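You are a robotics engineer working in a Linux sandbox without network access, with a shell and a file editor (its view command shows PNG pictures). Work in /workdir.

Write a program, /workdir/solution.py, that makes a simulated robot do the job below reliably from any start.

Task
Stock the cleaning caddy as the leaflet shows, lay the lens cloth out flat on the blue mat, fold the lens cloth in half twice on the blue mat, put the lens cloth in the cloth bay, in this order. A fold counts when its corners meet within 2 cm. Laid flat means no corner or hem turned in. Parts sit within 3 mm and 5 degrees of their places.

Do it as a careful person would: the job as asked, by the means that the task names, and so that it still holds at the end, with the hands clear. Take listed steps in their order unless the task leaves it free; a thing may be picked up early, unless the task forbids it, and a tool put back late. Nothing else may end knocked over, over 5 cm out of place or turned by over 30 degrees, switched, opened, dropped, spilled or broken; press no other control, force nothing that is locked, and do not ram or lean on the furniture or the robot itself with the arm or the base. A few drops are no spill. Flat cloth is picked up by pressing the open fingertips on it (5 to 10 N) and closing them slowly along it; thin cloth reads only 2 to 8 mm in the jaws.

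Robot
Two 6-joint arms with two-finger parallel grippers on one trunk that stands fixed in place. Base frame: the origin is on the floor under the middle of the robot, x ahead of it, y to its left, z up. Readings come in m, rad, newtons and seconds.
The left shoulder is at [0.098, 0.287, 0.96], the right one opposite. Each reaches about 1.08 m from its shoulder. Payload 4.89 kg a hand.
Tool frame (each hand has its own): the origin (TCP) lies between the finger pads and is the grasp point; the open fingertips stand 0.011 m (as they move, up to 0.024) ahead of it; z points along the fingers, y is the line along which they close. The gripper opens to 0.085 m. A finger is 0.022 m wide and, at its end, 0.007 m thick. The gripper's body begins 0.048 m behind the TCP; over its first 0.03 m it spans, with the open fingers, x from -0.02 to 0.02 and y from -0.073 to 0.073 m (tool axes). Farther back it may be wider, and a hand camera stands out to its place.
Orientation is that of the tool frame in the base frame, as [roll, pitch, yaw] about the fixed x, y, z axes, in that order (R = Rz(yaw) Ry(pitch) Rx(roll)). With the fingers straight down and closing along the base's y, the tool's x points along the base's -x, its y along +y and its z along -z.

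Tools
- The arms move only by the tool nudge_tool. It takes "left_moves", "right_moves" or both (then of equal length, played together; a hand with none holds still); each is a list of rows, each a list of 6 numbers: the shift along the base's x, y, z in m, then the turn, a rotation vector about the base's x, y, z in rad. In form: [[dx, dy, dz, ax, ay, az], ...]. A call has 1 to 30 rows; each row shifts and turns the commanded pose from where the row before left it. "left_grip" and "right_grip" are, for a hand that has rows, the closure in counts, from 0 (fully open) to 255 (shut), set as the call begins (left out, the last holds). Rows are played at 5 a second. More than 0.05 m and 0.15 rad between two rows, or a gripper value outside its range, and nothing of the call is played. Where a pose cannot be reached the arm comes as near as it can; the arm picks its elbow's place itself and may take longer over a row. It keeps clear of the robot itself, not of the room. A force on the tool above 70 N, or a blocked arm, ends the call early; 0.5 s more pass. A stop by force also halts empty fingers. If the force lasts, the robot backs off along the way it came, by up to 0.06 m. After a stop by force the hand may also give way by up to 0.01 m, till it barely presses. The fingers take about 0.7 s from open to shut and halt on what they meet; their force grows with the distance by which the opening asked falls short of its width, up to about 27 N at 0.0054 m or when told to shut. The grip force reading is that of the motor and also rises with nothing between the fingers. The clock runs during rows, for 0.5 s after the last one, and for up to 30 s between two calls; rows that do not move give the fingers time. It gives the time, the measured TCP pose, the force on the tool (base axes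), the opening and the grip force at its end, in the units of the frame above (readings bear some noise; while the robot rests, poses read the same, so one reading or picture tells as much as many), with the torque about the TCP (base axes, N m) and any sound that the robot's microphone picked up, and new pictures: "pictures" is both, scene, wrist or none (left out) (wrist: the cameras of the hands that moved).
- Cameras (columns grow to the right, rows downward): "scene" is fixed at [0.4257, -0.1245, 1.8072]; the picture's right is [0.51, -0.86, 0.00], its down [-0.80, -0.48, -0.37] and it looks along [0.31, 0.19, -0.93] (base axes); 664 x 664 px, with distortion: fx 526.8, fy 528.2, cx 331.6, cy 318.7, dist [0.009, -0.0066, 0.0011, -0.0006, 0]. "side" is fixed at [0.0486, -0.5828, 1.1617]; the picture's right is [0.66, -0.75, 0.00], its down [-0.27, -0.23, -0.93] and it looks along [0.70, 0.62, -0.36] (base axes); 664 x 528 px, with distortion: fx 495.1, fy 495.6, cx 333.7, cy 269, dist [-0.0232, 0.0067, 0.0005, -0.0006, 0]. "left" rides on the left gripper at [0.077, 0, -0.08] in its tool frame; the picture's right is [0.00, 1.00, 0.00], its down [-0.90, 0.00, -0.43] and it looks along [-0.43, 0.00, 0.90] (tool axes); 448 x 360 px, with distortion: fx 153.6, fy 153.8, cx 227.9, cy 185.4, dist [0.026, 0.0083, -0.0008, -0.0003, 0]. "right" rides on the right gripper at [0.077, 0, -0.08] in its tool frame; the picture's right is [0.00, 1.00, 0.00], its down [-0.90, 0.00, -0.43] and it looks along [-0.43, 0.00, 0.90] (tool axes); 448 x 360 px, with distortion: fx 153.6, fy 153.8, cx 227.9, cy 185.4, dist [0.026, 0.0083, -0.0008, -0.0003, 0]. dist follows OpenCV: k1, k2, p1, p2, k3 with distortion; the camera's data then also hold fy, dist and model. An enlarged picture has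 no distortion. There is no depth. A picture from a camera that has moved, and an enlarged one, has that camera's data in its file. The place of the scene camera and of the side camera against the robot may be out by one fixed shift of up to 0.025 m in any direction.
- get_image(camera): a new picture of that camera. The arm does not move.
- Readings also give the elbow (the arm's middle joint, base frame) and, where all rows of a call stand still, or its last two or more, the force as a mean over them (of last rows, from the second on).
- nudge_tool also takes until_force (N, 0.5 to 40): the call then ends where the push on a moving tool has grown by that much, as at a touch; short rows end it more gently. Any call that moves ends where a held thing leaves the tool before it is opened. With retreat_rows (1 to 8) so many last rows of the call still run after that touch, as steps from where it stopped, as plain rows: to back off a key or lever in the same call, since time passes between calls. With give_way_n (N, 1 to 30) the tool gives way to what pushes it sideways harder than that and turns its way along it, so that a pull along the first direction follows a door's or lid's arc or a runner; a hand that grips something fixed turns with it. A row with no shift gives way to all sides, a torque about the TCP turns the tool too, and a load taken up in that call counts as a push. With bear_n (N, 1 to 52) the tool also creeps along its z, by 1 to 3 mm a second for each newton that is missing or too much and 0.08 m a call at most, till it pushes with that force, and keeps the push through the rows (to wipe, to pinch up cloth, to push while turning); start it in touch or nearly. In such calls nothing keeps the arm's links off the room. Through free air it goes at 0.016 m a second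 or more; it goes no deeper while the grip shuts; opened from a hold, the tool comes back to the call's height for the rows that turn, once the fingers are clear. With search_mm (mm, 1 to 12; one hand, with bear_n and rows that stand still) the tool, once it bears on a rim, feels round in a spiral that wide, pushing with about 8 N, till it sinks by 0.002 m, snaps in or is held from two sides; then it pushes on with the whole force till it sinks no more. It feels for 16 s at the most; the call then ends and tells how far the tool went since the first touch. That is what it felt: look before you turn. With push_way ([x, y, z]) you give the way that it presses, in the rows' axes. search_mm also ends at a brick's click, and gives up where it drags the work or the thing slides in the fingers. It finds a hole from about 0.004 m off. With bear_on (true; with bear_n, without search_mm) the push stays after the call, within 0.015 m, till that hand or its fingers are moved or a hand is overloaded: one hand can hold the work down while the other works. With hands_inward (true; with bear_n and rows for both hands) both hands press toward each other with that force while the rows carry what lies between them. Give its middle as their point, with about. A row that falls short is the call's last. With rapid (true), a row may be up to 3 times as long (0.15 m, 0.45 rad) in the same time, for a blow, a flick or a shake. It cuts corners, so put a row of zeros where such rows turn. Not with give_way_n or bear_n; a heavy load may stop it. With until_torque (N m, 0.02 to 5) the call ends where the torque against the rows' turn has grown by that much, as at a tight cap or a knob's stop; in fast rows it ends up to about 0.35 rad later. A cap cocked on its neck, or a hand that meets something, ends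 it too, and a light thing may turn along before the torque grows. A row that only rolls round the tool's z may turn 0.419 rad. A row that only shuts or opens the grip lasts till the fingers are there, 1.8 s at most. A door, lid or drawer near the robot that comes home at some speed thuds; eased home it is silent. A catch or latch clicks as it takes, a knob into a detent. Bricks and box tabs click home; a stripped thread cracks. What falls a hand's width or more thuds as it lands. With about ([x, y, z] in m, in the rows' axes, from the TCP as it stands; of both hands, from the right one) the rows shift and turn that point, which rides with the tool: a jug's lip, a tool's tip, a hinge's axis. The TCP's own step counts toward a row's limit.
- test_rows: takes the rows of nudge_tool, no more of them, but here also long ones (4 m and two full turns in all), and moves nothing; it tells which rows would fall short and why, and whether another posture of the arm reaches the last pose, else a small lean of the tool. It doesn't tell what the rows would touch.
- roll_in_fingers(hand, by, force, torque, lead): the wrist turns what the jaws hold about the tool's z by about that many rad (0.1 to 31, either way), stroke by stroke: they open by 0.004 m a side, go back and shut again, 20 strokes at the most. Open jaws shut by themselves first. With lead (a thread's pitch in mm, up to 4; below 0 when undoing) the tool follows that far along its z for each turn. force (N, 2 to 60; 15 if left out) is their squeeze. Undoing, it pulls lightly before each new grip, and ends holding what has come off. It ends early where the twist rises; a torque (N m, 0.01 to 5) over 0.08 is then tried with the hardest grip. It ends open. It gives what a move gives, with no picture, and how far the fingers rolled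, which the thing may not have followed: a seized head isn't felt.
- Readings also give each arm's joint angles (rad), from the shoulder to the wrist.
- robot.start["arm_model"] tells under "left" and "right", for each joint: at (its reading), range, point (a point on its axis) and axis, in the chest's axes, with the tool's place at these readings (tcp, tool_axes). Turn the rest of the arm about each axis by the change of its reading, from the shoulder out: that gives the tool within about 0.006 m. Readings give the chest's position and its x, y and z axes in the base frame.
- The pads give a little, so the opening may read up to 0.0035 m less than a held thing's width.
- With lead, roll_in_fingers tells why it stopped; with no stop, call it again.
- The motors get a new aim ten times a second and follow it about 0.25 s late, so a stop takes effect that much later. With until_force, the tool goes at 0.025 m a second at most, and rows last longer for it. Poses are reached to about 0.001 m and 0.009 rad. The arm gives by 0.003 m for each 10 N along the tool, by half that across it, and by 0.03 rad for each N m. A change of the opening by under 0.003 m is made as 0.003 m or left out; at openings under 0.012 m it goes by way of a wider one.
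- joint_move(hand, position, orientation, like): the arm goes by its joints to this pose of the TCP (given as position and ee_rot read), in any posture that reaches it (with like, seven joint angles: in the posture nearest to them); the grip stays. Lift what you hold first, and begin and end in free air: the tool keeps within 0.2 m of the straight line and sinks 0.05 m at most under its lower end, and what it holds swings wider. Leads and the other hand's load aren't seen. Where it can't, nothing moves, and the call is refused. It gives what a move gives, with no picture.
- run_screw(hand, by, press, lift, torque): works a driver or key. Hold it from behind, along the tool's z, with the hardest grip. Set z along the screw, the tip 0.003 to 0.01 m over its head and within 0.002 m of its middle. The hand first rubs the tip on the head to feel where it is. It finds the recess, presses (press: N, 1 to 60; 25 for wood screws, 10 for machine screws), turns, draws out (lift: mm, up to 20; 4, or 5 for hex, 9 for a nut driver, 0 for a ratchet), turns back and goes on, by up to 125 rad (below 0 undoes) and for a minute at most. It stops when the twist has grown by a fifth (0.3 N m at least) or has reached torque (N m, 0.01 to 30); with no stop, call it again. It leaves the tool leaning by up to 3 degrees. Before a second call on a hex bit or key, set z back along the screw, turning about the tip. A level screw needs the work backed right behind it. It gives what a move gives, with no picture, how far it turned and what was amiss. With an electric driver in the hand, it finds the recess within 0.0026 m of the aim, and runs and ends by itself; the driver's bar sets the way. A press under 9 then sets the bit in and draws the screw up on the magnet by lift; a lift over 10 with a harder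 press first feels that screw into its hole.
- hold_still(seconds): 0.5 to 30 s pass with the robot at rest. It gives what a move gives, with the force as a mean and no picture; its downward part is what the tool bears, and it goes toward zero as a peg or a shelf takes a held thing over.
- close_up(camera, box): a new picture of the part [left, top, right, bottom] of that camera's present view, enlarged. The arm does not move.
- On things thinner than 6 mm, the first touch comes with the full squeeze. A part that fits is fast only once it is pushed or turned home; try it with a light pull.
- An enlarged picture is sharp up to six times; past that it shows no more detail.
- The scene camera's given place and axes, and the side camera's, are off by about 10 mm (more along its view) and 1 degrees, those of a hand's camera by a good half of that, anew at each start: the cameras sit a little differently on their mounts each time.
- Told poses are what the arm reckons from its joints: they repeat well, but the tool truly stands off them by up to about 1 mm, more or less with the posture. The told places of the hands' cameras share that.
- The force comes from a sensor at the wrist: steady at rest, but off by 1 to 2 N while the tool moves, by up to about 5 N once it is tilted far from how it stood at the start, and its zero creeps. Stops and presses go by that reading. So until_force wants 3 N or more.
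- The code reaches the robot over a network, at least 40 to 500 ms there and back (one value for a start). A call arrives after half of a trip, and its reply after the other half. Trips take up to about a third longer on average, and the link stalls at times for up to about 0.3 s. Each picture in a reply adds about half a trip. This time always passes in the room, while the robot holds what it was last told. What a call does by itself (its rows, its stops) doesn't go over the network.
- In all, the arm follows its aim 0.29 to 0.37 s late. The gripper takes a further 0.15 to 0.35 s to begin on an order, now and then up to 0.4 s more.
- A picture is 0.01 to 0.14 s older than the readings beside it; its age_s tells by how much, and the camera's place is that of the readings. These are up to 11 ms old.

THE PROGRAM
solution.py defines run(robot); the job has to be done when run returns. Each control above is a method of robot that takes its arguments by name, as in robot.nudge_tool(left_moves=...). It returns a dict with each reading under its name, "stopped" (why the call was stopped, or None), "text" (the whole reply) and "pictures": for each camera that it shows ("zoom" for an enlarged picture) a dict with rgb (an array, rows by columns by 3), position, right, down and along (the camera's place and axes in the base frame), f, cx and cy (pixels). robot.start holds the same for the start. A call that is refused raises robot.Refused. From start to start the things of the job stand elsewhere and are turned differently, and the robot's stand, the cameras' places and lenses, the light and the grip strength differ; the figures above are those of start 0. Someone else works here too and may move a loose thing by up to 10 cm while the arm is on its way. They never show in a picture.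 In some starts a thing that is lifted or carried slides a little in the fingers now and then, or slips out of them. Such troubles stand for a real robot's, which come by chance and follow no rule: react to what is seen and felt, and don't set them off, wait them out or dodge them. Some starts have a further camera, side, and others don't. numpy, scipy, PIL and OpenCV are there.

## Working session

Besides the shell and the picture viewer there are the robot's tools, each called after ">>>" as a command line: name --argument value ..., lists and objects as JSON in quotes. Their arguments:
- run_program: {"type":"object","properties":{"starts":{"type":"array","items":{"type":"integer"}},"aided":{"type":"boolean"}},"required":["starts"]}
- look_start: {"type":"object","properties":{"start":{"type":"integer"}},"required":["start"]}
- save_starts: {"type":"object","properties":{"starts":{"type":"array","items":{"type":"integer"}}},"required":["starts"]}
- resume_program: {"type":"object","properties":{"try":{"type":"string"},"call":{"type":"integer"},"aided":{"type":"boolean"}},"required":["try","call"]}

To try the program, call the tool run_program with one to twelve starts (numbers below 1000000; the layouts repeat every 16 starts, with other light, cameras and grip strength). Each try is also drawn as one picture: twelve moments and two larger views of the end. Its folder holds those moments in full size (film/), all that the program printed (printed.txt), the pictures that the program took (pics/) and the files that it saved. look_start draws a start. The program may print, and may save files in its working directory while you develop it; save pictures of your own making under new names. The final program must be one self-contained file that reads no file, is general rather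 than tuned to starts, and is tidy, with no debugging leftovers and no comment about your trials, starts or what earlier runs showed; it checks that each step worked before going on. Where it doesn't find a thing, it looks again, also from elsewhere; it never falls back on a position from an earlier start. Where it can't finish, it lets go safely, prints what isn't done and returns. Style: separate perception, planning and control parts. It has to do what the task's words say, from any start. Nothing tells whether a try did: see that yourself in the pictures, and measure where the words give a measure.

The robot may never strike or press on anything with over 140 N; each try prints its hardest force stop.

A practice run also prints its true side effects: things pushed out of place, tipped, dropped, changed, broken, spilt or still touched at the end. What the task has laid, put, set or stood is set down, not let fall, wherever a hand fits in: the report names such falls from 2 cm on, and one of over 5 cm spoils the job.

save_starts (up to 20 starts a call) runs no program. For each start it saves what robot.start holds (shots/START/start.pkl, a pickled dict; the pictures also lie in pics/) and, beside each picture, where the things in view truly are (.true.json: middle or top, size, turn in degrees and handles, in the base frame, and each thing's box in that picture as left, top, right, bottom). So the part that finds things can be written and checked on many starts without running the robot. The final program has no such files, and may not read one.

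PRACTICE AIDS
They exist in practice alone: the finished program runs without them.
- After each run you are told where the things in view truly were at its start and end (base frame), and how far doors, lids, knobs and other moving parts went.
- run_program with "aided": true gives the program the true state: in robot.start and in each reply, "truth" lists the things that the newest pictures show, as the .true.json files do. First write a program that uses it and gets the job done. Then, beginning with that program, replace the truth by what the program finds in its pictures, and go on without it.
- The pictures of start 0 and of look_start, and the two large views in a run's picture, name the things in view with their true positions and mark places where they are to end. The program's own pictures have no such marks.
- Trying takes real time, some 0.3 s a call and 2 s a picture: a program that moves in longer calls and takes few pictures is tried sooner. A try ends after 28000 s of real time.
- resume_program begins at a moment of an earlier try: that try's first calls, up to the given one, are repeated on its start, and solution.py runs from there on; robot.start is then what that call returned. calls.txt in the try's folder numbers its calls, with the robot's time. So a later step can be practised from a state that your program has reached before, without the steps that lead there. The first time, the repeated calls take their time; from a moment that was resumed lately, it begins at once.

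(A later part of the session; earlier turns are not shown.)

View /workdir/v/sc0.png

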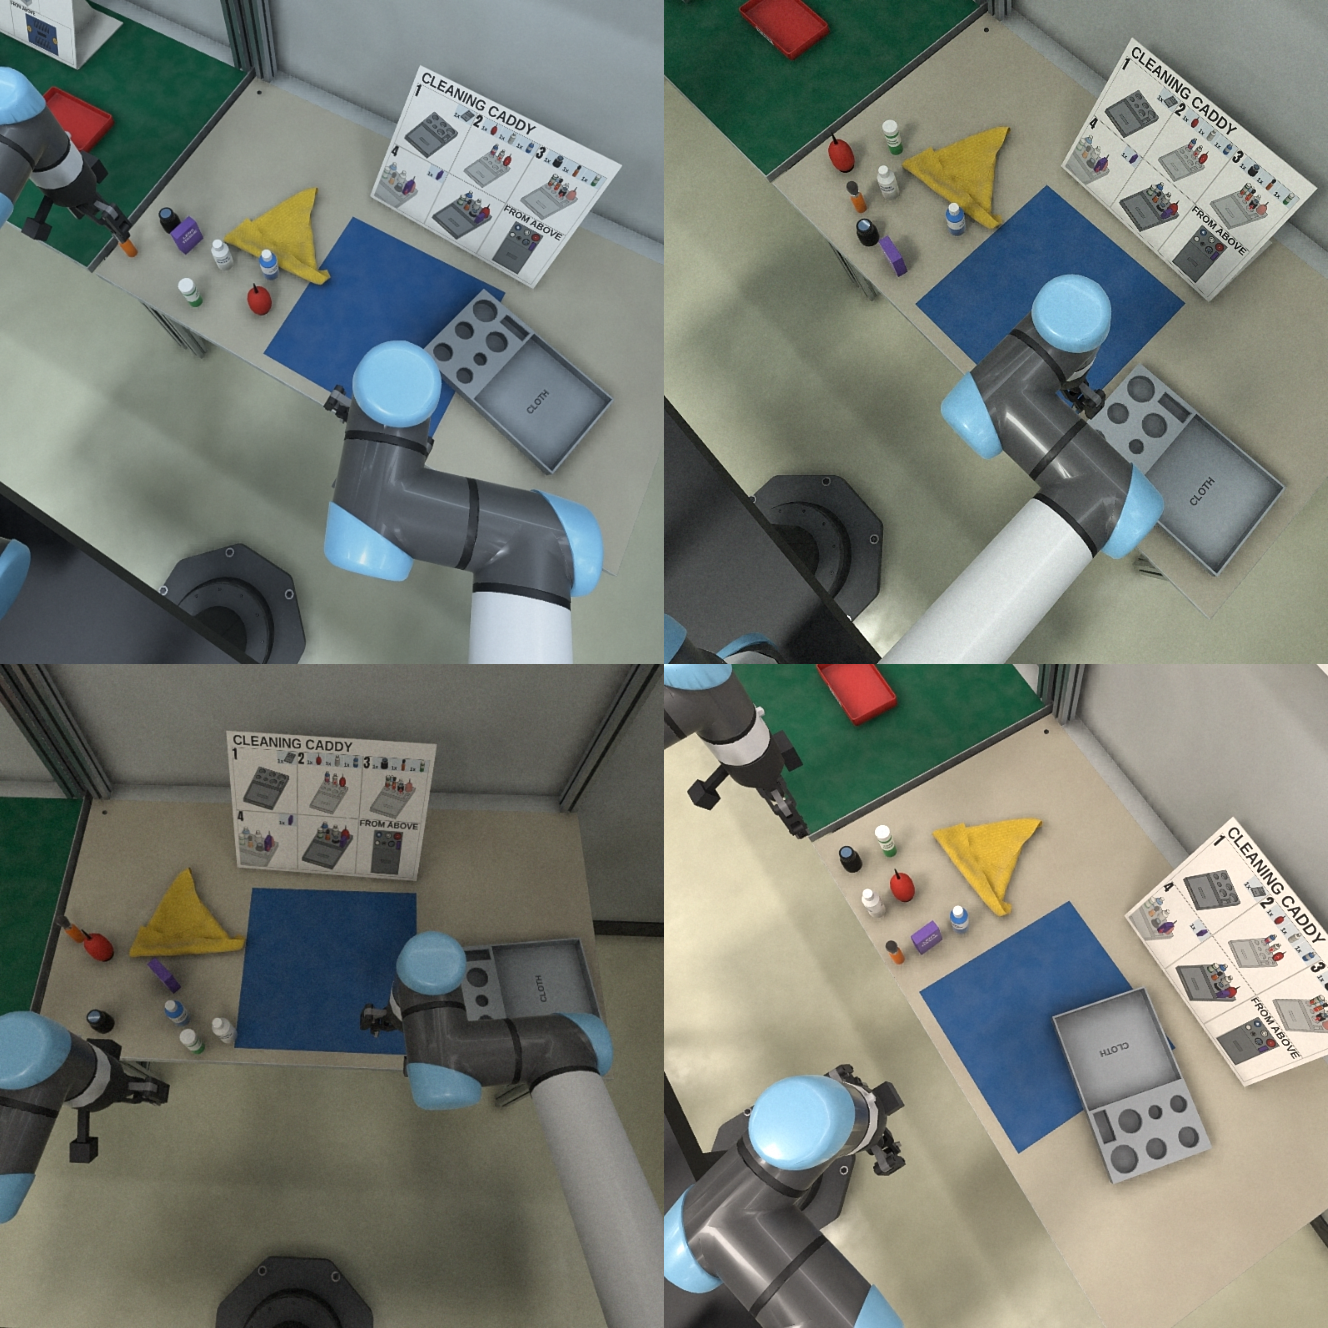

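View /workdir/v/sc1.png

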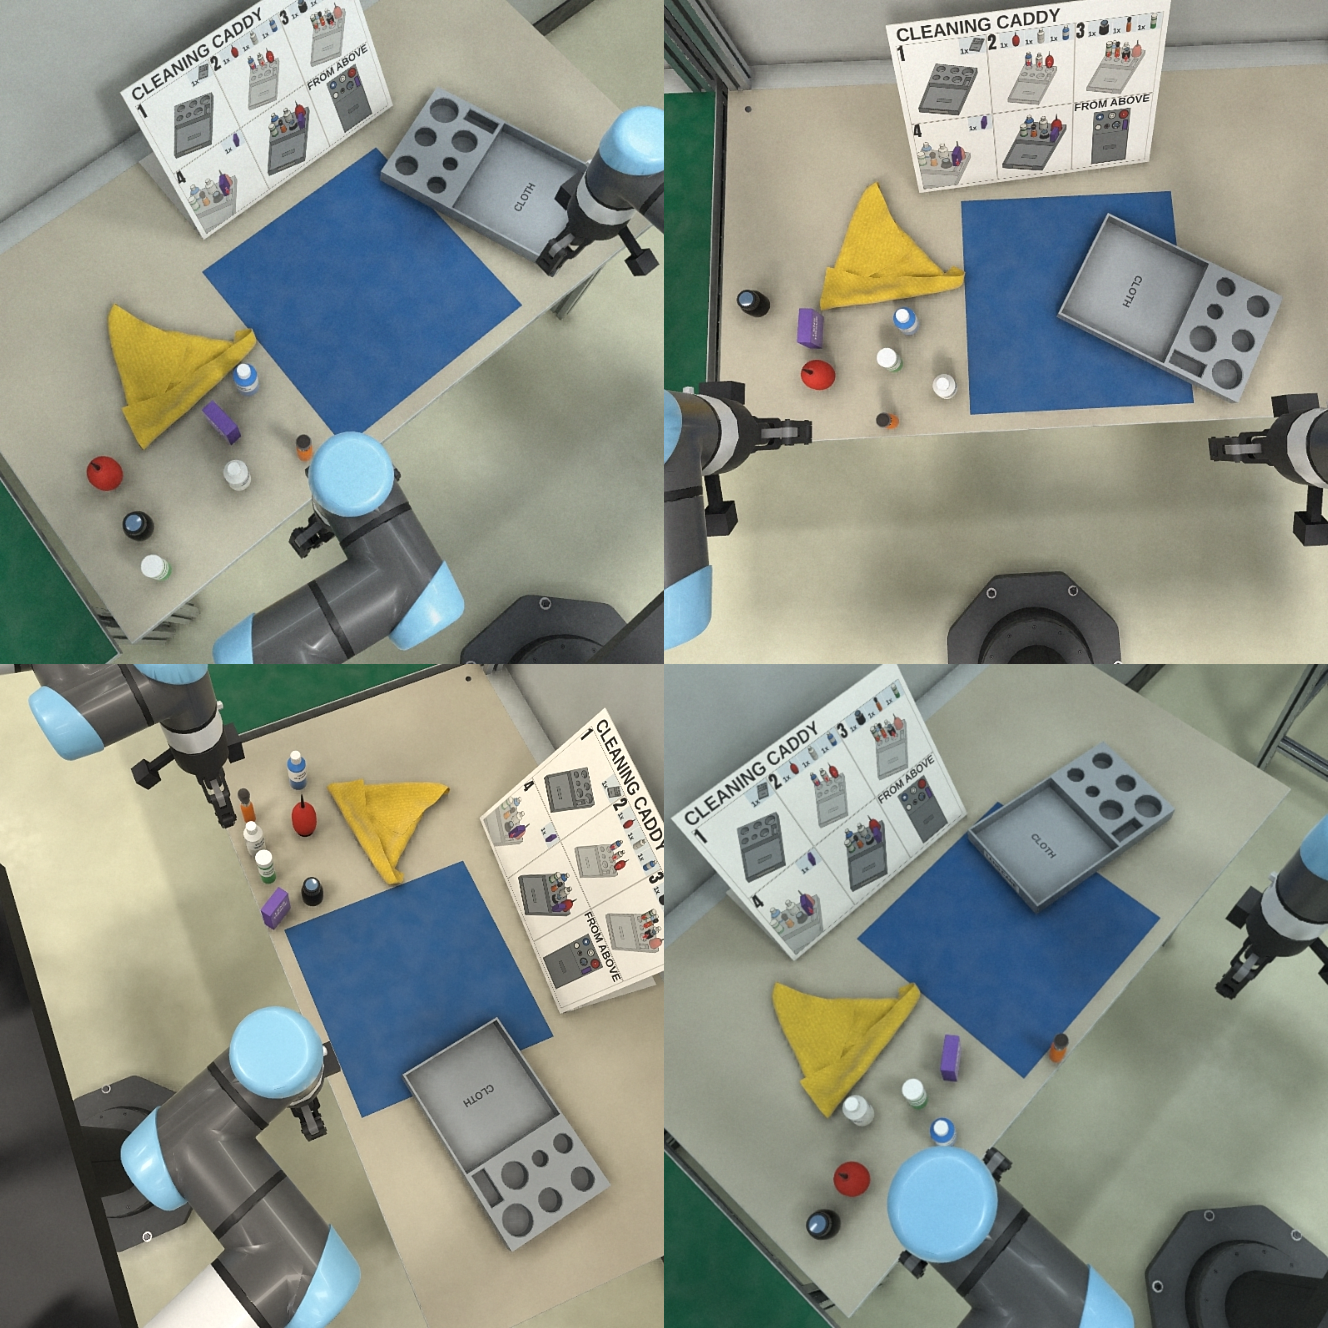

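View /workdir/v/sc2.png

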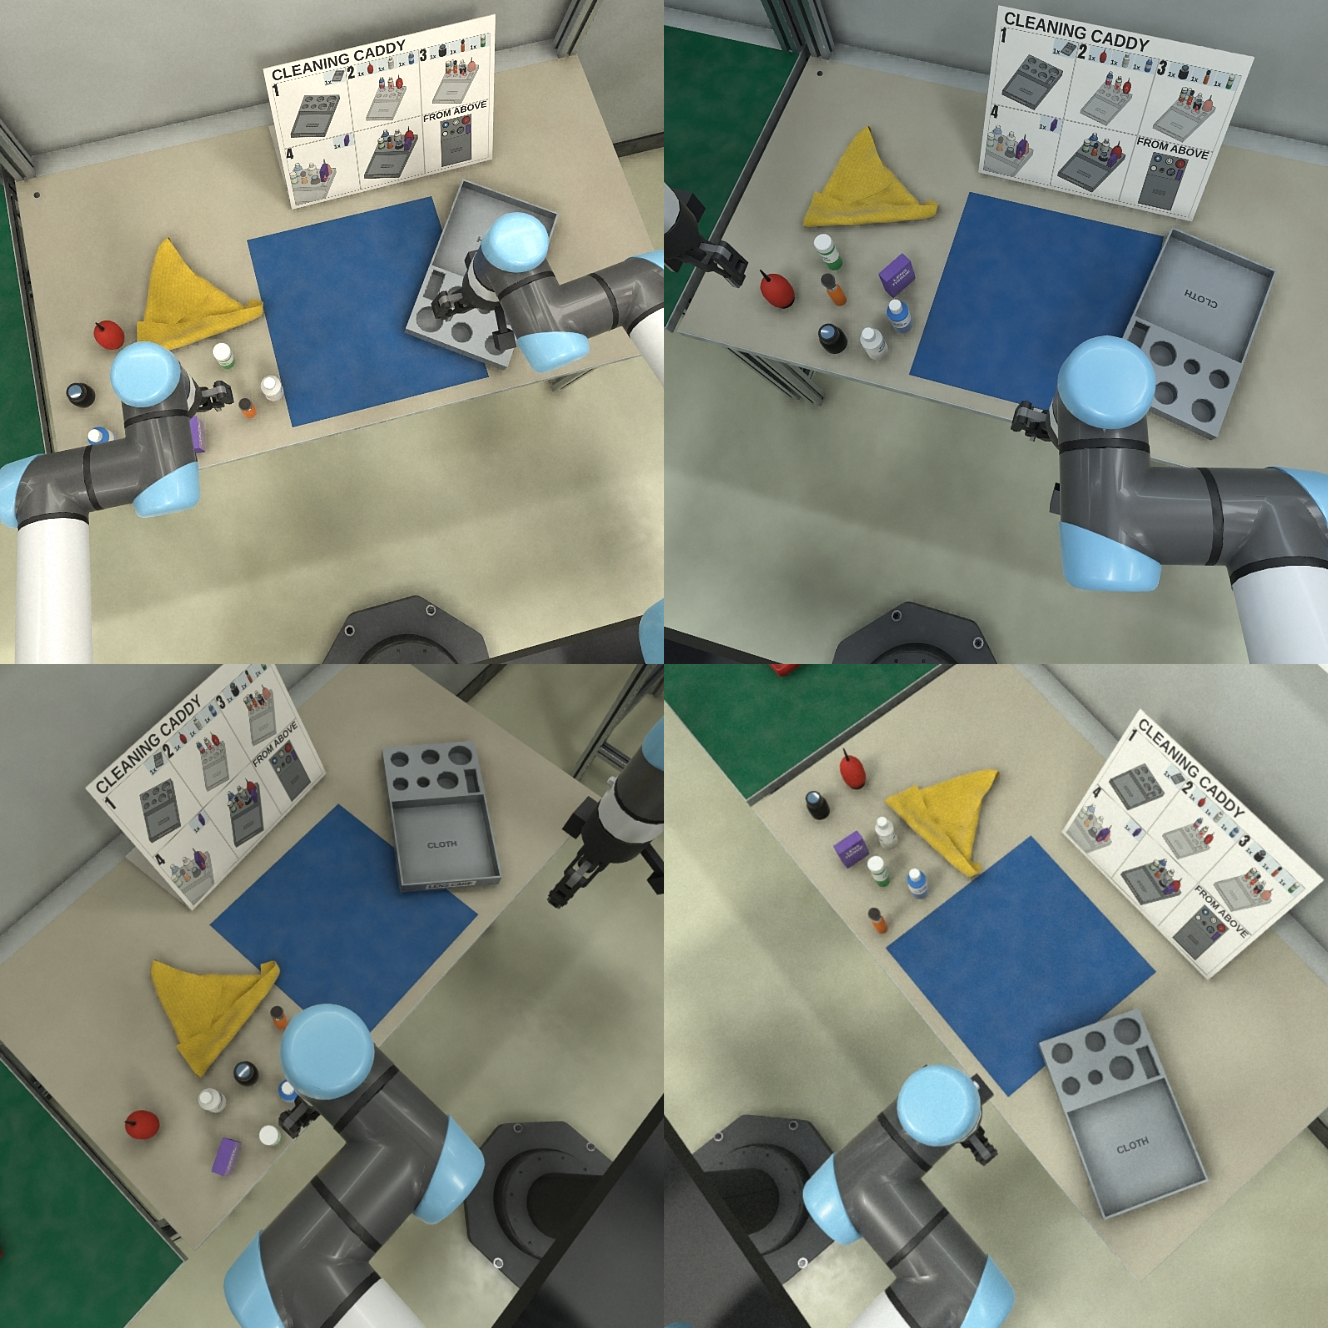

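View /workdir/v/sc3.png

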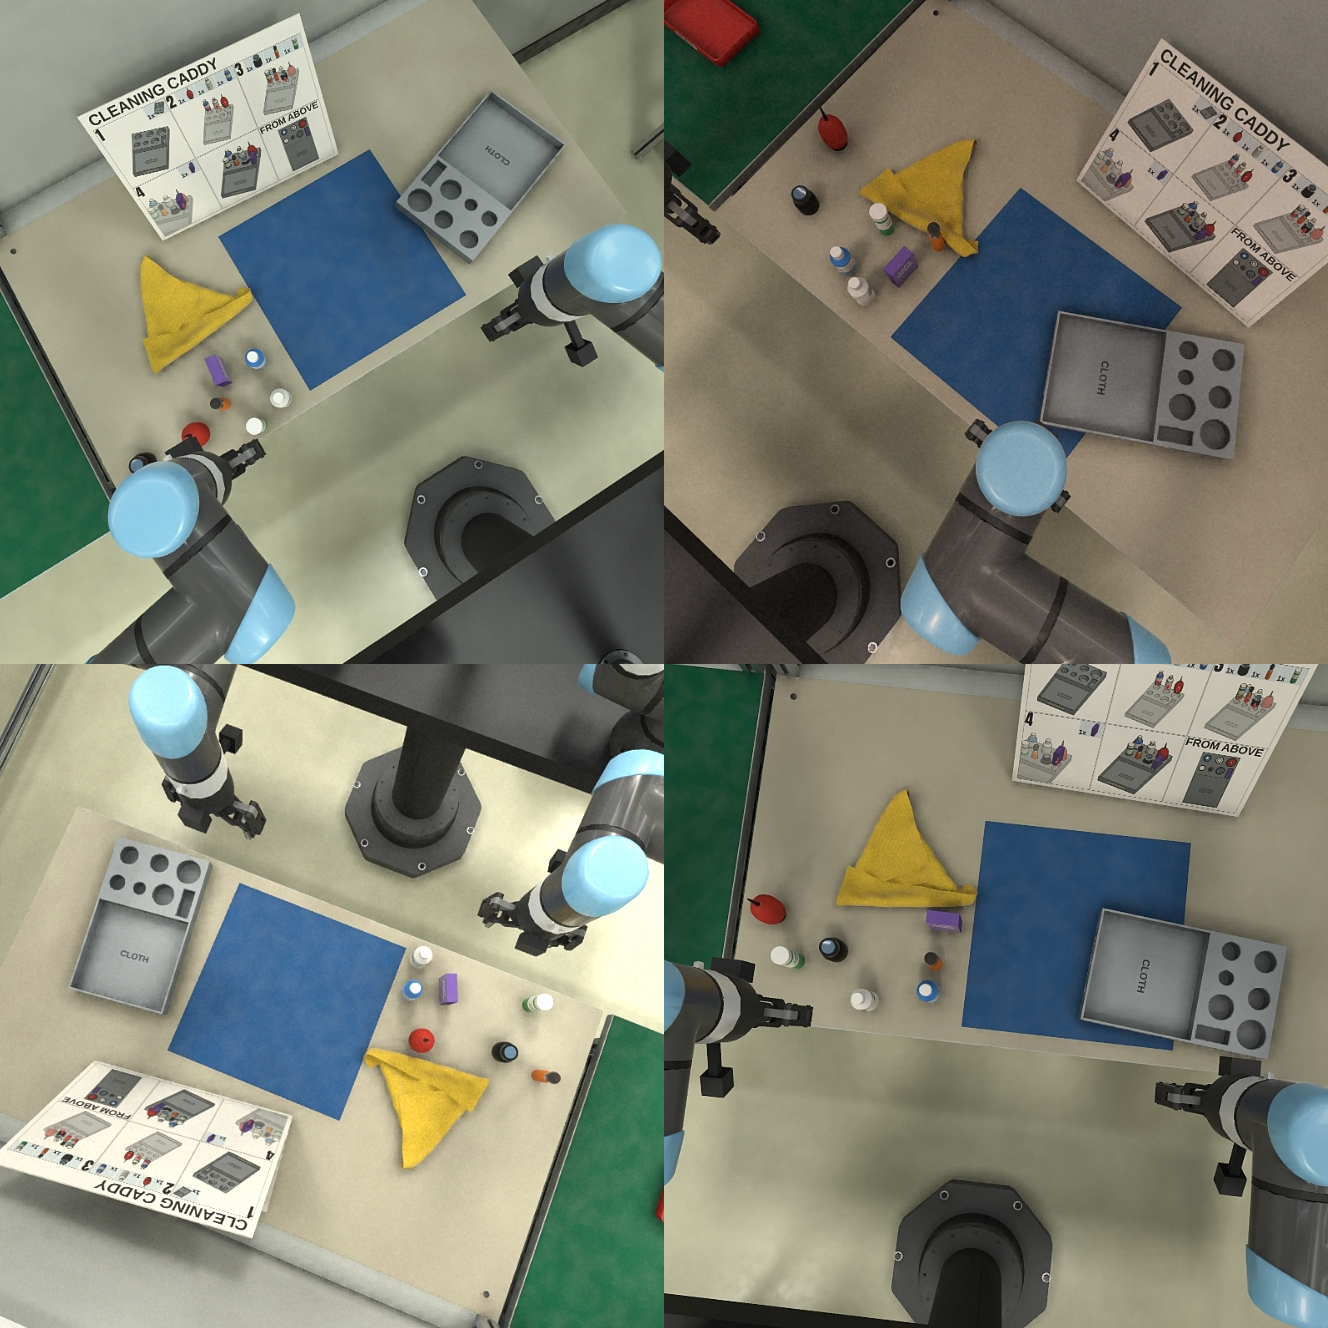

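```bash
cd /workdir; python3 -c "
import json,pickle,numpy as np
for i in range(16):
    T={}
    for c in ['scene','left','right','side']:
        try:
            for t in json.load(open(f'shots/{i}/pics/000_{c}.true.json'))['things']: T.setdefault(t['name'],t)
        except FileNotFoundError: pass
    d=pickle.load(open(f'shots/{i}/start.pkl','rb'))
    print('==',i,'L',d['left_position'],d['left_ee_rot'],'R',d['right_position'],d['right_ee_rot'],'chest',d['chest position'],'cam',d['pictures']['scene']['position'],d['pictures']['scene']['f'], d['pictures']['left']['f'])
    for n,t in T.items():
        if n=='lens cloth': print('  ',n,t['centre'],t['own_corners'],t['lies_open'])
        elif n in('cleaning caddy','blue mat','cloth bay','lens tissue pack'): print('  ',n,t.get('centre',t.get('top')),t['yaw'],t['size'],t.get('foot_top_z'))
    print('  ',[ (n[:9],t['centre'][:2]) for n,t in T.items() if n not in ('cleaning caddy','blue mat','cloth bay','lens cloth','lens tissue pack')])
"
```

```text
== 0 L [0.6264, 0.4427, 1.0257] [3.142, 0.0, 3.141] R [0.5484, -0.1165, 1.0586] [3.14, 0.0, 3.14] chest [0.0, -0.0001, 0.9602] cam [ 0.4257 -0.1245  1.8072] 526.8 153.6
   cleaning caddy [0.836, -0.302, 0.756] -15.0 [0.2, 0.33, 0.03] [0.74, 0.773]
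   lens tissue pack [0.764, 0.445, 0.776] -10.0 [0.056, 0.022, 0.072] [0.74, 0.812]
   lens cloth [0.885, 0.273, 0.747] [[0.877, 0.367, 0.756], [0.86, 0.147, 0.743], [0.894, 0.31, 0.744], [0.891, 0.218, 0.756]] 0.35
   blue mat [0.818, -0.025, 0.742] -90.0 [0.38, 0.38] None
   cloth bay [0.819, -0.366, 0.745] -15.0 [0.19, 0.188] None
   [('lens clea', [0.793, 0.25]), ('rinse bot', [0.762, 0.351]), ('air blowe', [0.714, 0.223]), ('swab tube', [0.655, 0.355]), ('lens brus', [0.679, 0.546]), ('loupe', [0.78, 0.508])]
== 1 L [0.3888, 0.6075, 1.0427] [3.14, -0.001, 3.136] R [0.6359, -0.2793, 1.0786] [-3.141, 0.002, 3.14] chest [0.0002, 0.0001, 0.96] cam [ 0.4402 -0.3839  1.9639] 645.2 153.6
   cleaning caddy [0.748, -0.5, 0.755] 2.0 [0.2, 0.33, 0.03] [0.74, 0.77]
   lens tissue pack [0.66, 0.157, 0.776] -102.0 [0.056, 0.022, 0.072] [0.74, 0.812]
   lens cloth [0.906, 0.209, 0.747] [[0.894, 0.301, 0.756], [0.889, 0.083, 0.741], [0.914, 0.247, 0.744], [0.916, 0.154, 0.757]] 0.35
   blue mat [0.818, -0.125, 0.742] -90.0 [0.38, 0.38] None
   cloth bay [0.75, -0.566, 0.744] 2.0 [0.19, 0.188] None
   [('lens clea', [0.803, 0.126]), ('rinse bot', [0.762, 0.287]), ('air blowe', [0.738, 0.406]), ('swab tube', [0.842, 0.359]), ('lens brus', [0.694, 0.305]), ('loupe', [0.661, 0.241])]
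== 2 L [0.5246, 0.1985, 1.0534] [3.141, 0.001, 3.14] R [0.6569, -0.211, 0.9909] [3.141, 0.0, -3.142] chest [-0.0, 0.0002, 0.9601] cam [ 0.413  -0.1142  1.8607] 548.5 153.6
   cleaning caddy [0.825, -0.462, 0.755] 7.0 [0.2, 0.33, 0.03] [0.74, 0.77]
   lens tissue pack [0.818, 0.272, 0.776] 48.0 [0.056, 0.022, 0.072] [0.74, 0.812]
   lens cloth [0.956, 0.259, 0.747] [[0.944, 0.351, 0.756], [0.939, 0.133, 0.741], [0.964, 0.297, 0.744], [0.966, 0.204, 0.757]] 0.35
   blue mat [0.868, -0.075, 0.742] -90.0 [0.38, 0.38] None
   cloth bay [0.834, -0.528, 0.744] 7.0 [0.19, 0.188] None
   [('lens clea', [0.737, 0.232]), ('rinse bot', [0.705, 0.131]), ('air blowe', [0.877, 0.423]), ('swab tube', [0.677, 0.19]), ('lens brus', [0.914, 0.489]), ('loupe', [0.718, 0.394])]
== 3 L [0.6552, 0.3236, 1.0898] [-3.141, 0.002, -3.138] R [0.5407, -0.1474, 1.0685] [3.14, 0.0, 3.14] chest [-0.0, -0.0, 0.96] cam [ 0.6893 -0.248   1.801 ] 522.3 153.6
   cleaning caddy [0.934, -0.315, 0.757] 166.0 [0.2, 0.33, 0.03] [0.74, 0.774]
   lens tissue pack [0.75, 0.144, 0.776] 6.0 [0.056, 0.022, 0.072] [0.74, 0.812]
   lens cloth [0.969, 0.25, 0.747] [[0.96, 0.342, 0.756], [0.947, 0.125, 0.742], [0.979, 0.288, 0.744], [0.977, 0.195, 0.757]] 0.35
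   blue mat [0.868, -0.125, 0.742] -90.0 [0.38, 0.38] None
   cloth bay [0.95, -0.251, 0.747] 166.0 [0.19, 0.188] None
   [('lens clea', [0.828, 0.141]), ('rinse bot', [0.694, 0.27]), ('air blowe', [0.764, 0.269]), ('swab tube', [0.788, 0.378]), ('lens brus', [0.679, 0.149]), ('loupe', [0.702, 0.395])]
== 4 L [0.5198, 0.2086, 1.0502] [-3.141, 0.0, 3.14] R [0.6003, -0.2569, 1.0316] [-3.142, 0.0, 3.14] chest [0.0001, 0.0, 0.9601] cam [0.4325 0.3288 2.1765] 914.1 153.6
   cleaning caddy [0.833, -0.379, 0.756] -70.0 [0.2, 0.33, 0.03] [0.74, 0.772]
   lens tissue pack [0.77, 0.244, 0.776] 6.0 [0.056, 0.022, 0.072] [0.74, 0.812]
   lens cloth [0.906, 0.259, 0.747] [[0.894, 0.351, 0.756], [0.889, 0.133, 0.741], [0.914, 0.297, 0.744], [0.916, 0.204, 0.757]] 0.35
   blue mat [0.818, -0.075, 0.742] -90.0 [0.38, 0.38] None
   cloth bay [0.771, -0.402, 0.745] -70.0 [0.19, 0.188] None
   [('lens clea', [0.802, 0.173]), ('rinse bot', [0.692, 0.273]), ('air blowe', [0.818, 0.427]), ('swab tube', [0.656, 0.445]), ('lens brus', [0.659, 0.169]), ('loupe', [0.727, 0.434])]
== 5 L [0.6053, 0.352, 1.0672] [3.141, 0.002, 3.14] R [0.5627, -0.2388, 1.0554] [3.141, 0.0, 3.14] chest [0.0, -0.0001, 0.96] cam [0.5938 0.0828 1.8129] 633.0 153.6
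   cleaning caddy [0.792, -0.235, 0.757] 150.0 [0.2, 0.33, 0.03] [0.74, 0.775]
   lens tissue pack [0.782, 0.373, 0.776] 177.0 [0.056, 0.022, 0.072] [0.74, 0.812]
   lens cloth [0.906, 0.259, 0.747] [[0.894, 0.351, 0.756], [0.889, 0.133, 0.741], [0.914, 0.297, 0.744], [0.916, 0.204, 0.757]] 0.35
   blue mat [0.818, -0.075, 0.742] -90.0 [0.38, 0.38] None
   cloth bay [0.825, -0.177, 0.747] 150.0 [0.19, 0.188] None
   [('lens clea', [0.787, 0.214]), ('rinse bot', [0.674, 0.153]), ('air blowe', [0.704, 0.36]), ('swab tube', [0.721, 0.241]), ('lens brus', [0.623, 0.247]), ('loupe', [0.835, 0.475])]
== 6 L [0.5963, 0.3497, 1.0199] [3.141, 0.0, -3.141] R [0.5511, -0.1006, 1.0393] [-3.141, 0.0, 3.14] chest [-0.0001, 0.0, 0.9601] cam [ 0.5712 -0.1863  1.8287] 595.4 153.6
   cleaning caddy [0.843, -0.274, 0.756] -172.0 [0.2, 0.33, 0.03] [0.74, 0.773]
   lens tissue pack [0.627, 0.246, 0.776] 33.0 [0.056, 0.022, 0.072] [0.74, 0.812]
   lens cloth [0.907, 0.359, 0.747] [[0.894, 0.451, 0.756], [0.889, 0.233, 0.741], [0.914, 0.397, 0.744], [0.916, 0.304, 0.757]] 0.35
   blue mat [0.818, 0.025, 0.742] -90.0 [0.38, 0.38] None
   cloth bay [0.834, -0.209, 0.746] -172.0 [0.19, 0.188] None
   [('lens clea', [0.772, 0.504]), ('rinse bot', [0.64, 0.395]), ('air blowe', [0.745, 0.399]), ('swab tube', [0.64, 0.33]), ('lens brus', [0.651, 0.464]), ('loupe', [0.705, 0.258])]
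== 7 L [0.6063, 0.2796, 1.0109] [-3.142, 0.0, -3.14] R [0.5289, -0.1853, 0.9952] [3.142, 0.0, 3.142] chest [-0.0001, 0.0, 0.9601] cam [0.5637 0.2643 1.7609] 644.9 153.6
   cleaning caddy [0.915, -0.357, 0.757] 169.0 [0.2, 0.33, 0.03] [0.74, 0.773]
   lens tissue pack [0.781, 0.121, 0.776] 124.0 [0.056, 0.022, 0.072] [0.74, 0.812]
   lens cloth [0.956, 0.209, 0.747] [[0.944, 0.301, 0.756], [0.939, 0.083, 0.741], [0.964, 0.247, 0.744], [0.966, 0.154, 0.757]] 0.35
   blue mat [0.868, -0.125, 0.742] -90.0 [0.38, 0.38] None
   cloth bay [0.928, -0.292, 0.746] 169.0 [0.19, 0.188] None
   [('lens clea', [0.714, 0.214]), ('rinse bot', [0.835, 0.273]), ('air blowe', [0.77, 0.35]), ('swab tube', [0.784, 0.2]), ('lens brus', [0.663, 0.001]), ('loupe', [0.761, 0.423])]
== 8 L [0.6523, 0.258, 1.0123] [3.142, -0.002, -3.141] R [0.704, -0.2122, 0.9969] [3.141, 0.0, 3.141] chest [0.0, 0.0, 0.9601] cam [0.4295 0.086  2.1627] 770.7 153.6
   cleaning caddy [0.825, -0.312, 0.757] 54.0 [0.2, 0.33, 0.03] [0.74, 0.773]
   lens tissue pack [0.653, 0.286, 0.776] 173.0 [0.056, 0.022, 0.072] [0.74, 0.812]
   lens cloth [0.906, 0.259, 0.747] [[0.894, 0.351, 0.756], [0.889, 0.133, 0.741], [0.914, 0.297, 0.744], [0.916, 0.204, 0.757]] 0.35
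   blue mat [0.818, -0.075, 0.742] -90.0 [0.38, 0.38] None
   cloth bay [0.878, -0.351, 0.745] 54.0 [0.19, 0.188] None
   [('lens clea', [0.688, 0.447]), ('rinse bot', [0.701, 0.133]), ('air blowe', [0.873, 0.402]), ('swab tube', [0.78, 0.204]), ('lens brus', [0.675, 0.184]), ('loupe', [0.78, 0.476])]
== 9 L [0.6342, 0.3712, 1.0039] [3.142, 0.0, 3.14] R [0.5367, -0.1622, 1.0014] [-3.14, 0.0, -3.142] chest [-0.0001, -0.0001, 0.96] cam [ 0.3925 -0.1068  1.7778] 614.8 153.6
   cleaning caddy [0.832, -0.338, 0.756] 79.0 [0.2, 0.33, 0.03] [0.74, 0.773]
   lens tissue pack [0.787, 0.182, 0.776] -29.0 [0.056, 0.022, 0.072] [0.74, 0.812]
   lens cloth [0.958, 0.311, 0.747] [[0.923, 0.397, 0.756], [0.971, 0.184, 0.743], [0.956, 0.35, 0.744], [0.98, 0.26, 0.757]] 0.35
   blue mat [0.818, -0.075, 0.742] -90.0 [0.38, 0.38] None
   cloth bay [0.897, -0.35, 0.745] 79.0 [0.19, 0.188] None
   [('lens clea', [0.714, 0.154]), ('rinse bot', [0.656, 0.18]), ('air blowe', [0.704, 0.375]), ('swab tube', [0.796, 0.314]), ('lens brus', [0.729, 0.278]), ('loupe', [0.65, 0.258])]
== 10 L [0.588, 0.2652, 1.0432] [3.141, 0.0, -3.14] R [0.5299, -0.1817, 1.0661] [3.141, -0.002, -3.14] chest [0.0001, -0.0, 0.9598] cam [0.5235 0.3228 1.8049] 562.4 153.6
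   cleaning caddy [0.829, -0.33, 0.756] -132.0 [0.2, 0.33, 0.03] [0.74, 0.773]
   lens tissue pack [0.661, 0.442, 0.776] -64.0 [0.056, 0.022, 0.072] [0.74, 0.812]
   lens cloth [0.887, 0.283, 0.747] [[0.872, 0.374, 0.756], [0.872, 0.156, 0.747], [0.894, 0.321, 0.744], [0.897, 0.23, 0.756]] 0.35
   blue mat [0.818, -0.025, 0.742] -90.0 [0.38, 0.38] None
   cloth bay [0.78, -0.285, 0.746] -132.0 [0.19, 0.188] None
   [('lens clea', [0.658, 0.292]), ('rinse bot', [0.747, 0.395]), ('air blowe', [0.805, 0.505]), ('swab tube', [0.629, 0.368]), ('lens brus', [0.762, 0.212]), ('loupe', [0.741, 0.323])]
== 11 L [0.3815, 0.6269, 1.0103] [-3.141, 0.002, -3.141] R [0.589, -0.2553, 1.0734] [3.141, 0.0, -3.141] chest [0.0001, -0.0001, 0.96] cam [ 0.5962 -0.3248  1.9892] 657.2 153.6
   cleaning caddy [0.821, -0.416, 0.756] -20.0 [0.2, 0.33, 0.03] [0.74, 0.772]
   lens tissue pack [0.749, 0.308, 0.776] -3.0 [0.056, 0.022, 0.072] [0.74, 0.812]
   lens cloth [0.956, 0.259, 0.747] [[0.944, 0.351, 0.756], [0.939, 0.133, 0.741], [0.964, 0.297, 0.744], [0.966, 0.204, 0.757]] 0.35
   blue mat [0.868, -0.075, 0.742] -90.0 [0.38, 0.38] None
   cloth bay [0.798, -0.478, 0.745] -20.0 [0.19, 0.188] None
   [('lens clea', [0.805, 0.165]), ('rinse bot', [0.823, 0.291]), ('air blowe', [0.854, 0.445]), ('swab tube', [0.762, 0.232]), ('lens brus', [0.698, 0.152]), ('loupe', [0.755, 0.44])]
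== 12 L [0.5794, 0.373, 1.0741] [-3.141, 0.0, 3.14] R [0.5484, -0.1159, 1.0569] [3.14, 0.0, 3.14] chest [0.0, -0.0001, 0.9599] cam [0.5642 0.1848 1.8804] 545.2 153.6
   cleaning caddy [0.827, -0.33, 0.756] 19.0 [0.2, 0.33, 0.03] [0.74, 0.772]
   lens tissue pack [0.753, 0.347, 0.776] 173.0 [0.056, 0.022, 0.072] [0.74, 0.812]
   lens cloth [0.907, 0.359, 0.747] [[0.894, 0.451, 0.756], [0.889, 0.233, 0.741], [0.914, 0.397, 0.744], [0.916, 0.304, 0.757]] 0.35
   blue mat [0.818, 0.025, 0.742] -90.0 [0.38, 0.38] None
   cloth bay [0.849, -0.392, 0.745] 19.0 [0.19, 0.188] None
   [('lens clea', [0.735, 0.273]), ('rinse bot', [0.644, 0.27]), ('air blowe', [0.669, 0.445]), ('swab tube', [0.622, 0.335]), ('lens brus', [0.695, 0.374]), ('loupe', [0.676, 0.564])]
== 13 L [0.5675, 0.355, 1.0514] [3.142, 0.0, 3.14] R [0.5937, -0.1993, 1.0095] [-3.141, 0.0, 3.141] chest [0.0, -0.0001, 0.9599] cam [ 0.5824 -0.1723  1.8035] 595.8 153.6
   cleaning caddy [0.843, -0.288, 0.757] -151.0 [0.2, 0.33, 0.03] [0.74, 0.774]
   lens tissue pack [0.736, 0.174, 0.776] 180.0 [0.056, 0.022, 0.072] [0.74, 0.812]
   lens cloth [0.887, 0.239, 0.747] [[0.874, 0.336, 0.756], [0.871, 0.108, 0.743], [0.895, 0.278, 0.744], [0.896, 0.183, 0.757]] 0.34
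   blue mat [0.818, -0.075, 0.742] -90.0 [0.38, 0.38] None
   cloth bay [0.811, -0.23, 0.746] -151.0 [0.19, 0.188] None
   [('lens clea', [0.678, 0.263]), ('rinse bot', [0.657, 0.201]), ('air blowe', [0.857, 0.455]), ('swab tube', [0.782, 0.26]), ('lens brus', [0.817, 0.16]), ('loupe', [0.723, 0.409])]
== 14 L [0.5992, 0.2511, 1.0198] [3.141, 0.0, 3.141] R [0.615, -0.2394, 1.0527] [-3.142, 0.0, 3.141] chest [0.0001, -0.0001, 0.9599] cam [0.871  0.0454 1.8472] 538.1 153.6
   cleaning caddy [0.79, -0.414, 0.755] 96.0 [0.2, 0.33, 0.03] [0.74, 0.77]
   lens tissue pack [0.684, 0.22, 0.776] -158.0 [0.056, 0.022, 0.072] [0.74, 0.812]
   lens cloth [0.906, 0.259, 0.747] [[0.894, 0.351, 0.756], [0.889, 0.133, 0.741], [0.914, 0.297, 0.744], [0.916, 0.204, 0.757]] 0.35
   blue mat [0.818, -0.075, 0.742] -90.0 [0.38, 0.38] None
   cloth bay [0.855, -0.406, 0.744] 96.0 [0.19, 0.188] None
   [('lens clea', [0.714, 0.153]), ('rinse bot', [0.643, 0.147]), ('air blowe', [0.799, 0.206]), ('swab tube', [0.646, 0.393]), ('lens brus', [0.775, 0.454]), ('loupe', [0.757, 0.372])]
== 15 L [0.6708, 0.2961, 1.0494] [3.141, 0.0, 3.136] R [0.6254, -0.2756, 1.0306] [-3.142, 0.0, -3.141] chest [0.0001, 0.0001, 0.9601] cam [ 6.8350e-01 -1.2000e-03  1.8249e+00] 587.4 153.6
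   cleaning caddy [0.797, -0.316, 0.757] 174.0 [0.2, 0.33, 0.03] [0.74, 0.774]
   lens tissue pack [0.857, 0.113, 0.776] 90.0 [0.056, 0.022, 0.072] [0.74, 0.812]
   lens cloth [0.956, 0.209, 0.747] [[0.944, 0.301, 0.756], [0.939, 0.083, 0.741], [0.964, 0.247, 0.744], [0.966, 0.154, 0.757]] 0.35
   blue mat [0.868, -0.125, 0.742] -90.0 [0.38, 0.38] None
   cloth bay [0.804, -0.25, 0.747] 174.0 [0.19, 0.188] None
   [('lens clea', [0.732, 0.125]), ('rinse bot', [0.705, 0.235]), ('air blowe', [0.844, 0.424]), ('swab tube', [0.763, 0.375]), ('lens brus', [0.784, 0.122]), ('loupe', [0.789, 0.305])]
```

```bash
cd /workdir; cat > solution.py <<'EOF'
import numpy as np, cv2, pickle
def run(robot):
    s=robot.start
    print([k for k in s.keys()])
    print(dir(robot))
    r=robot.close_up(camera='scene',box=[210,0,510,200])
    print(r['text']); print({k:v for k,v in r['pictures']['zoom'].items() if k!='rgb'}, r['pictures']['zoom']['rgb'].shape)
    print(r.keys()); print(r.get('truth'))
    r=robot.close_up(camera='scene',box=[400,85,500,185])
    print(r['text']); print({k:v for k,v in r['pictures']['zoom'].items() if k!='rgb'}, r['pictures']['zoom']['rgb'].shape)
    r=robot.close_up(camera='scene',box=[140,165,320,325])
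    r=robot.close_up(camera='scene',box=[60,260,320,450])
    r=robot.close_up(camera='scene',box=[380,200,630,410])
    r=robot.close_up(camera='left',box=[150,120,300,240])
    print(r['text']); print({k:v for k,v in r['pictures']['zoom'].items() if k!='rgb'}, r['pictures']['zoom']['rgb'].shape)
EOF
```

```text
(no output)
```

>>> run_program --starts '[5]' --aided true

```text
start 5: the program ran to its end; ended at 3 s after 6 calls; force stops 0; side effects: none; picture: runs/002_start5/film.png
truly, at the start (base frame, m): cleaning caddy middle [0.792, -0.235, 0.757], turned 150.0 degrees; lens cleaner bottle middle [0.787, 0.214, 0.786], turned 135.0 degrees; rinse bottle middle [0.674, 0.153, 0.786], turned -128.0 degrees; air blower middle [0.704, 0.36, 0.801], turned 109.0 degrees; swab tube middle [0.721, 0.241, 0.782], turned -17.0 degrees; lens brush middle [0.623, 0.247, 0.787], turned -171.0 degrees; loupe middle [0.835, 0.475, 0.767], turned 164.0 degrees; lens tissue pack middle [0.782, 0.373, 0.776], turned 177.0 degrees; lens cloth middle [0.906, 0.259, 0.747], its own corners [[0.894, 0.351, 0.756], [0.889, 0.133, 0.741], [0.914, 0.297, 0.744], [0.916, 0.204, 0.757]], 35% lying open; blue mat top [0.818, -0.075, 0.742], turned -90.0 degrees; cloth bay top [0.825, -0.177, 0.747], turned 150.0 degrees
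truly, at the end (base frame, m): cleaning caddy middle [0.792, -0.235, 0.757], turned 150.0 degrees; lens cleaner bottle middle [0.787, 0.214, 0.786], turned 135.0 degrees; rinse bottle middle [0.674, 0.153, 0.786], turned -128.0 degrees; air blower middle [0.704, 0.36, 0.801], turned 109.0 degrees; swab tube middle [0.721, 0.241, 0.782], turned -17.0 degrees; lens brush middle [0.623, 0.247, 0.787], turned -171.0 degrees; loupe middle [0.835, 0.475, 0.767], turned 164.0 degrees; lens tissue pack middle [0.782, 0.373, 0.776], turned 177.0 degrees; lens cloth middle [0.906, 0.259, 0.747], its own corners [[0.894, 0.351, 0.756], [0.889, 0.133, 0.741], [0.914, 0.297, 0.744], [0.916, 0.204, 0.757]], 35% lying open; blue mat top [0.818, -0.075, 0.742], turned -90.0 degrees; cloth bay top [0.825, -0.177, 0.747], turned 150.0 degrees
0.   ]), 'down': array([-0.9817,  0.062 , -0.1799]), 'along': array([ 0.1796, -0.0113, -0.9837]), 'f': 1401.2, 'cx': 268.9, 'cy': 765.9, 'age_s': 0.08} (664, 664, 3)
dict_keys(['stopped', 'text', '2.21 times; it has an f, cx and cy of its own', 'truth', 'pictures'])
[{'name': 'cleaning caddy', 'centre': [0.792, -0.235, 0.757], 'size': [0.2, 0.33, 0.03], 'yaw': 150.0, 'tilt': 1, 'foot_top_z': [0.74, 0.775]}, {'name': 'lens cleaner bottle', 'centre': [0.787, 0.214, 0.786], 'size': [0.036, 0.036, 0.091], 'yaw': 135.0, 'tilt': 0, 'foot_top_z': [0.74, 0.831]}, {'name': 'rinse bottle', 'centre': [0.674, 0.153, 0.786], 'size': [0.036, 0.036, 0.091], 'yaw': -128.0, 'tilt': 0, 'foot_top_z': [0.74, 0.831]}, {'name': 'air blower', 'centre': [0.704, 0.36, 0.801], 'size': [0.048, 0.048, 0.122], 'yaw': 109.0, 'tilt': 0, 'foot_top_z': [0.74, 0.862]}, {'name': 'swab tube', 'centre': [0.721, 0.241, 0.782], 'size': [0.031, 0.031, 0.084], 'yaw': -17.0, 'tilt': 0, 'foot_top_z':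 [0.74, 0.824]}, {'name': 'lens brush', 'centre': [0.623, 0.247, 0.787], 'size': [0.024, 0.024, 0.094], 'yaw': -171.0, 'tilt': 0, 'foot_top_z': [0.74, 0.834]}, {'name': 'loupe', 'centre': [0.835, 0.475, 0.767], 'size': [0.042, 0.042, 0.055], 'yaw': 164.0, 'tilt': 0, 'foot_top_z': [0.74, 0.795]}, {'name': 'lens tissue pack', 'centre': [0.782, 0.373, 0.776], 'size': [0.056, 0.022, 0.072], 'yaw': 177.0, 'tilt': 0, 'foot_top_z': [0.74, 0.812]}, {'name': 'lens cloth', 'centre': [0.906, 0.259, 0.747], 'corners': [[0.853, 0.117, 0.757], [1.043, 0.258, 0.749], [1.037, 0.283, 0.741], [0.817, 0.362, 0.753]], 'top_z': 0.766, 'own_corners': [[0.894, 0.351, 0.756], [0.889, 0.133, 0.741], [0.914, 0.297, 0.744], [0.916, 0.204, 0.757]], 'lies_open': 0.35}, {'name': 'blue mat', 'top': [0.818, -0.075, 0.742], 'size': [0.38, 0.38], 'yaw': -90.0}, {'name': 'cloth bay', 'top': [0.825, -0.177, 0.747], 'size': [0.19, 0.188], 'yaw': 150.0}]
6.64 times; it has an f, cx and cy of its own
{'position': array([0.5938, 0.0828, 1.8129]), 'right': array([-0.063, -0.998,  0.   ]), 'down': array([-0.9817,  0.062 , -0.1799]), 'along': array([ 0.1796, -0.0113, -0.9837]), 'f': 4203.6, 'cx': -454.8, 'cy': 1548.6, 'age_s': 0.093} (664, 664, 3)
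3.01 times; it has an f, cx and cy of its own
{'position': array([0.5275, 0.3527, 1.1472]), 'right': array([ 7.e-04,  1.e+00, -8.e-04]), 'down': array([ 9.021e-01, -3.000e-04,  4.317e-01]), 'along': array([ 0.4317, -0.001 , -0.902 ]), 'f': 461.6, 'cx': 232.4, 'cy': 194.9, 'age_s': 0.083} (358, 448, 3)
```

```bash
cd /workdir; ls -R runs/002_start5; head -c 900 runs/002_start5/printed.txt; cat runs/002_start5/calls.txt
```

```text
runs/002_start5:
calls.txt
film
film.png
pics
printed.txt
solution.py

runs/002_start5/film:
00_0s.png
01_0s.png
02_0s.png
03_0s.png
04_0s.png
05_0s.png
06_3s.png
07_3s.png
08_3s.png
09_3s.png
10_3s.png
11_3s.png

runs/002_start5/pics:
000_left.json
000_left.png
000_right.json
000_right.png
000_scene.json
000_scene.png
000_side.json
000_side.png
001_zoom.json
001_zoom.png
002_zoom.json
002_zoom.png
003_zoom.json
003_zoom.png
004_zoom.json
004_zoom.png
005_zoom.json
005_zoom.png
006_zoom.json
006_zoom.png
['stopped', 'text', 'clock', 'left_position', 'left_ee_rot', 'left_force', 'left_wrist_torque', 'left_opening', 'left_finger_force', 'left_joint angles', 'left_elbow', 'right_position', 'right_ee_rot', 'right_force', 'right_wrist_torque', 'right_opening', 'right_finger_force', 'right_joint angles', 'right_elbow', 'chest position', 'chest axes', 'truth', 'pictures', 'arm_model']
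['Refused', '__class__', '__delattr__', '__dict__', '__dir__', '__doc__', '__eq__', '__firstlineno__', '__format__', '__ge__', '__getattr__', '__getattribute__', '__getstate__', '__gt__', '__hash__', '__init__', '__init_subclass__', '__le__', '__lt__', '__module__', '__ne__', '__new__', '__reduce__', '__reduce_ex__', '__repr__', '__setattr__', '__sizeof__', '__static_attributes__', '__str__', '__subclasshook__', '__weakref__', '_answer', '_n', 'start']
2.21 times; it has an f, cx and cy of its own
{'position': arr1 0.2 s close_up
2 0.8 s close_up
3 1.3 s close_up
4 1.9 s close_up
5 2.4 s close_up
6 3.0 s close_up
```

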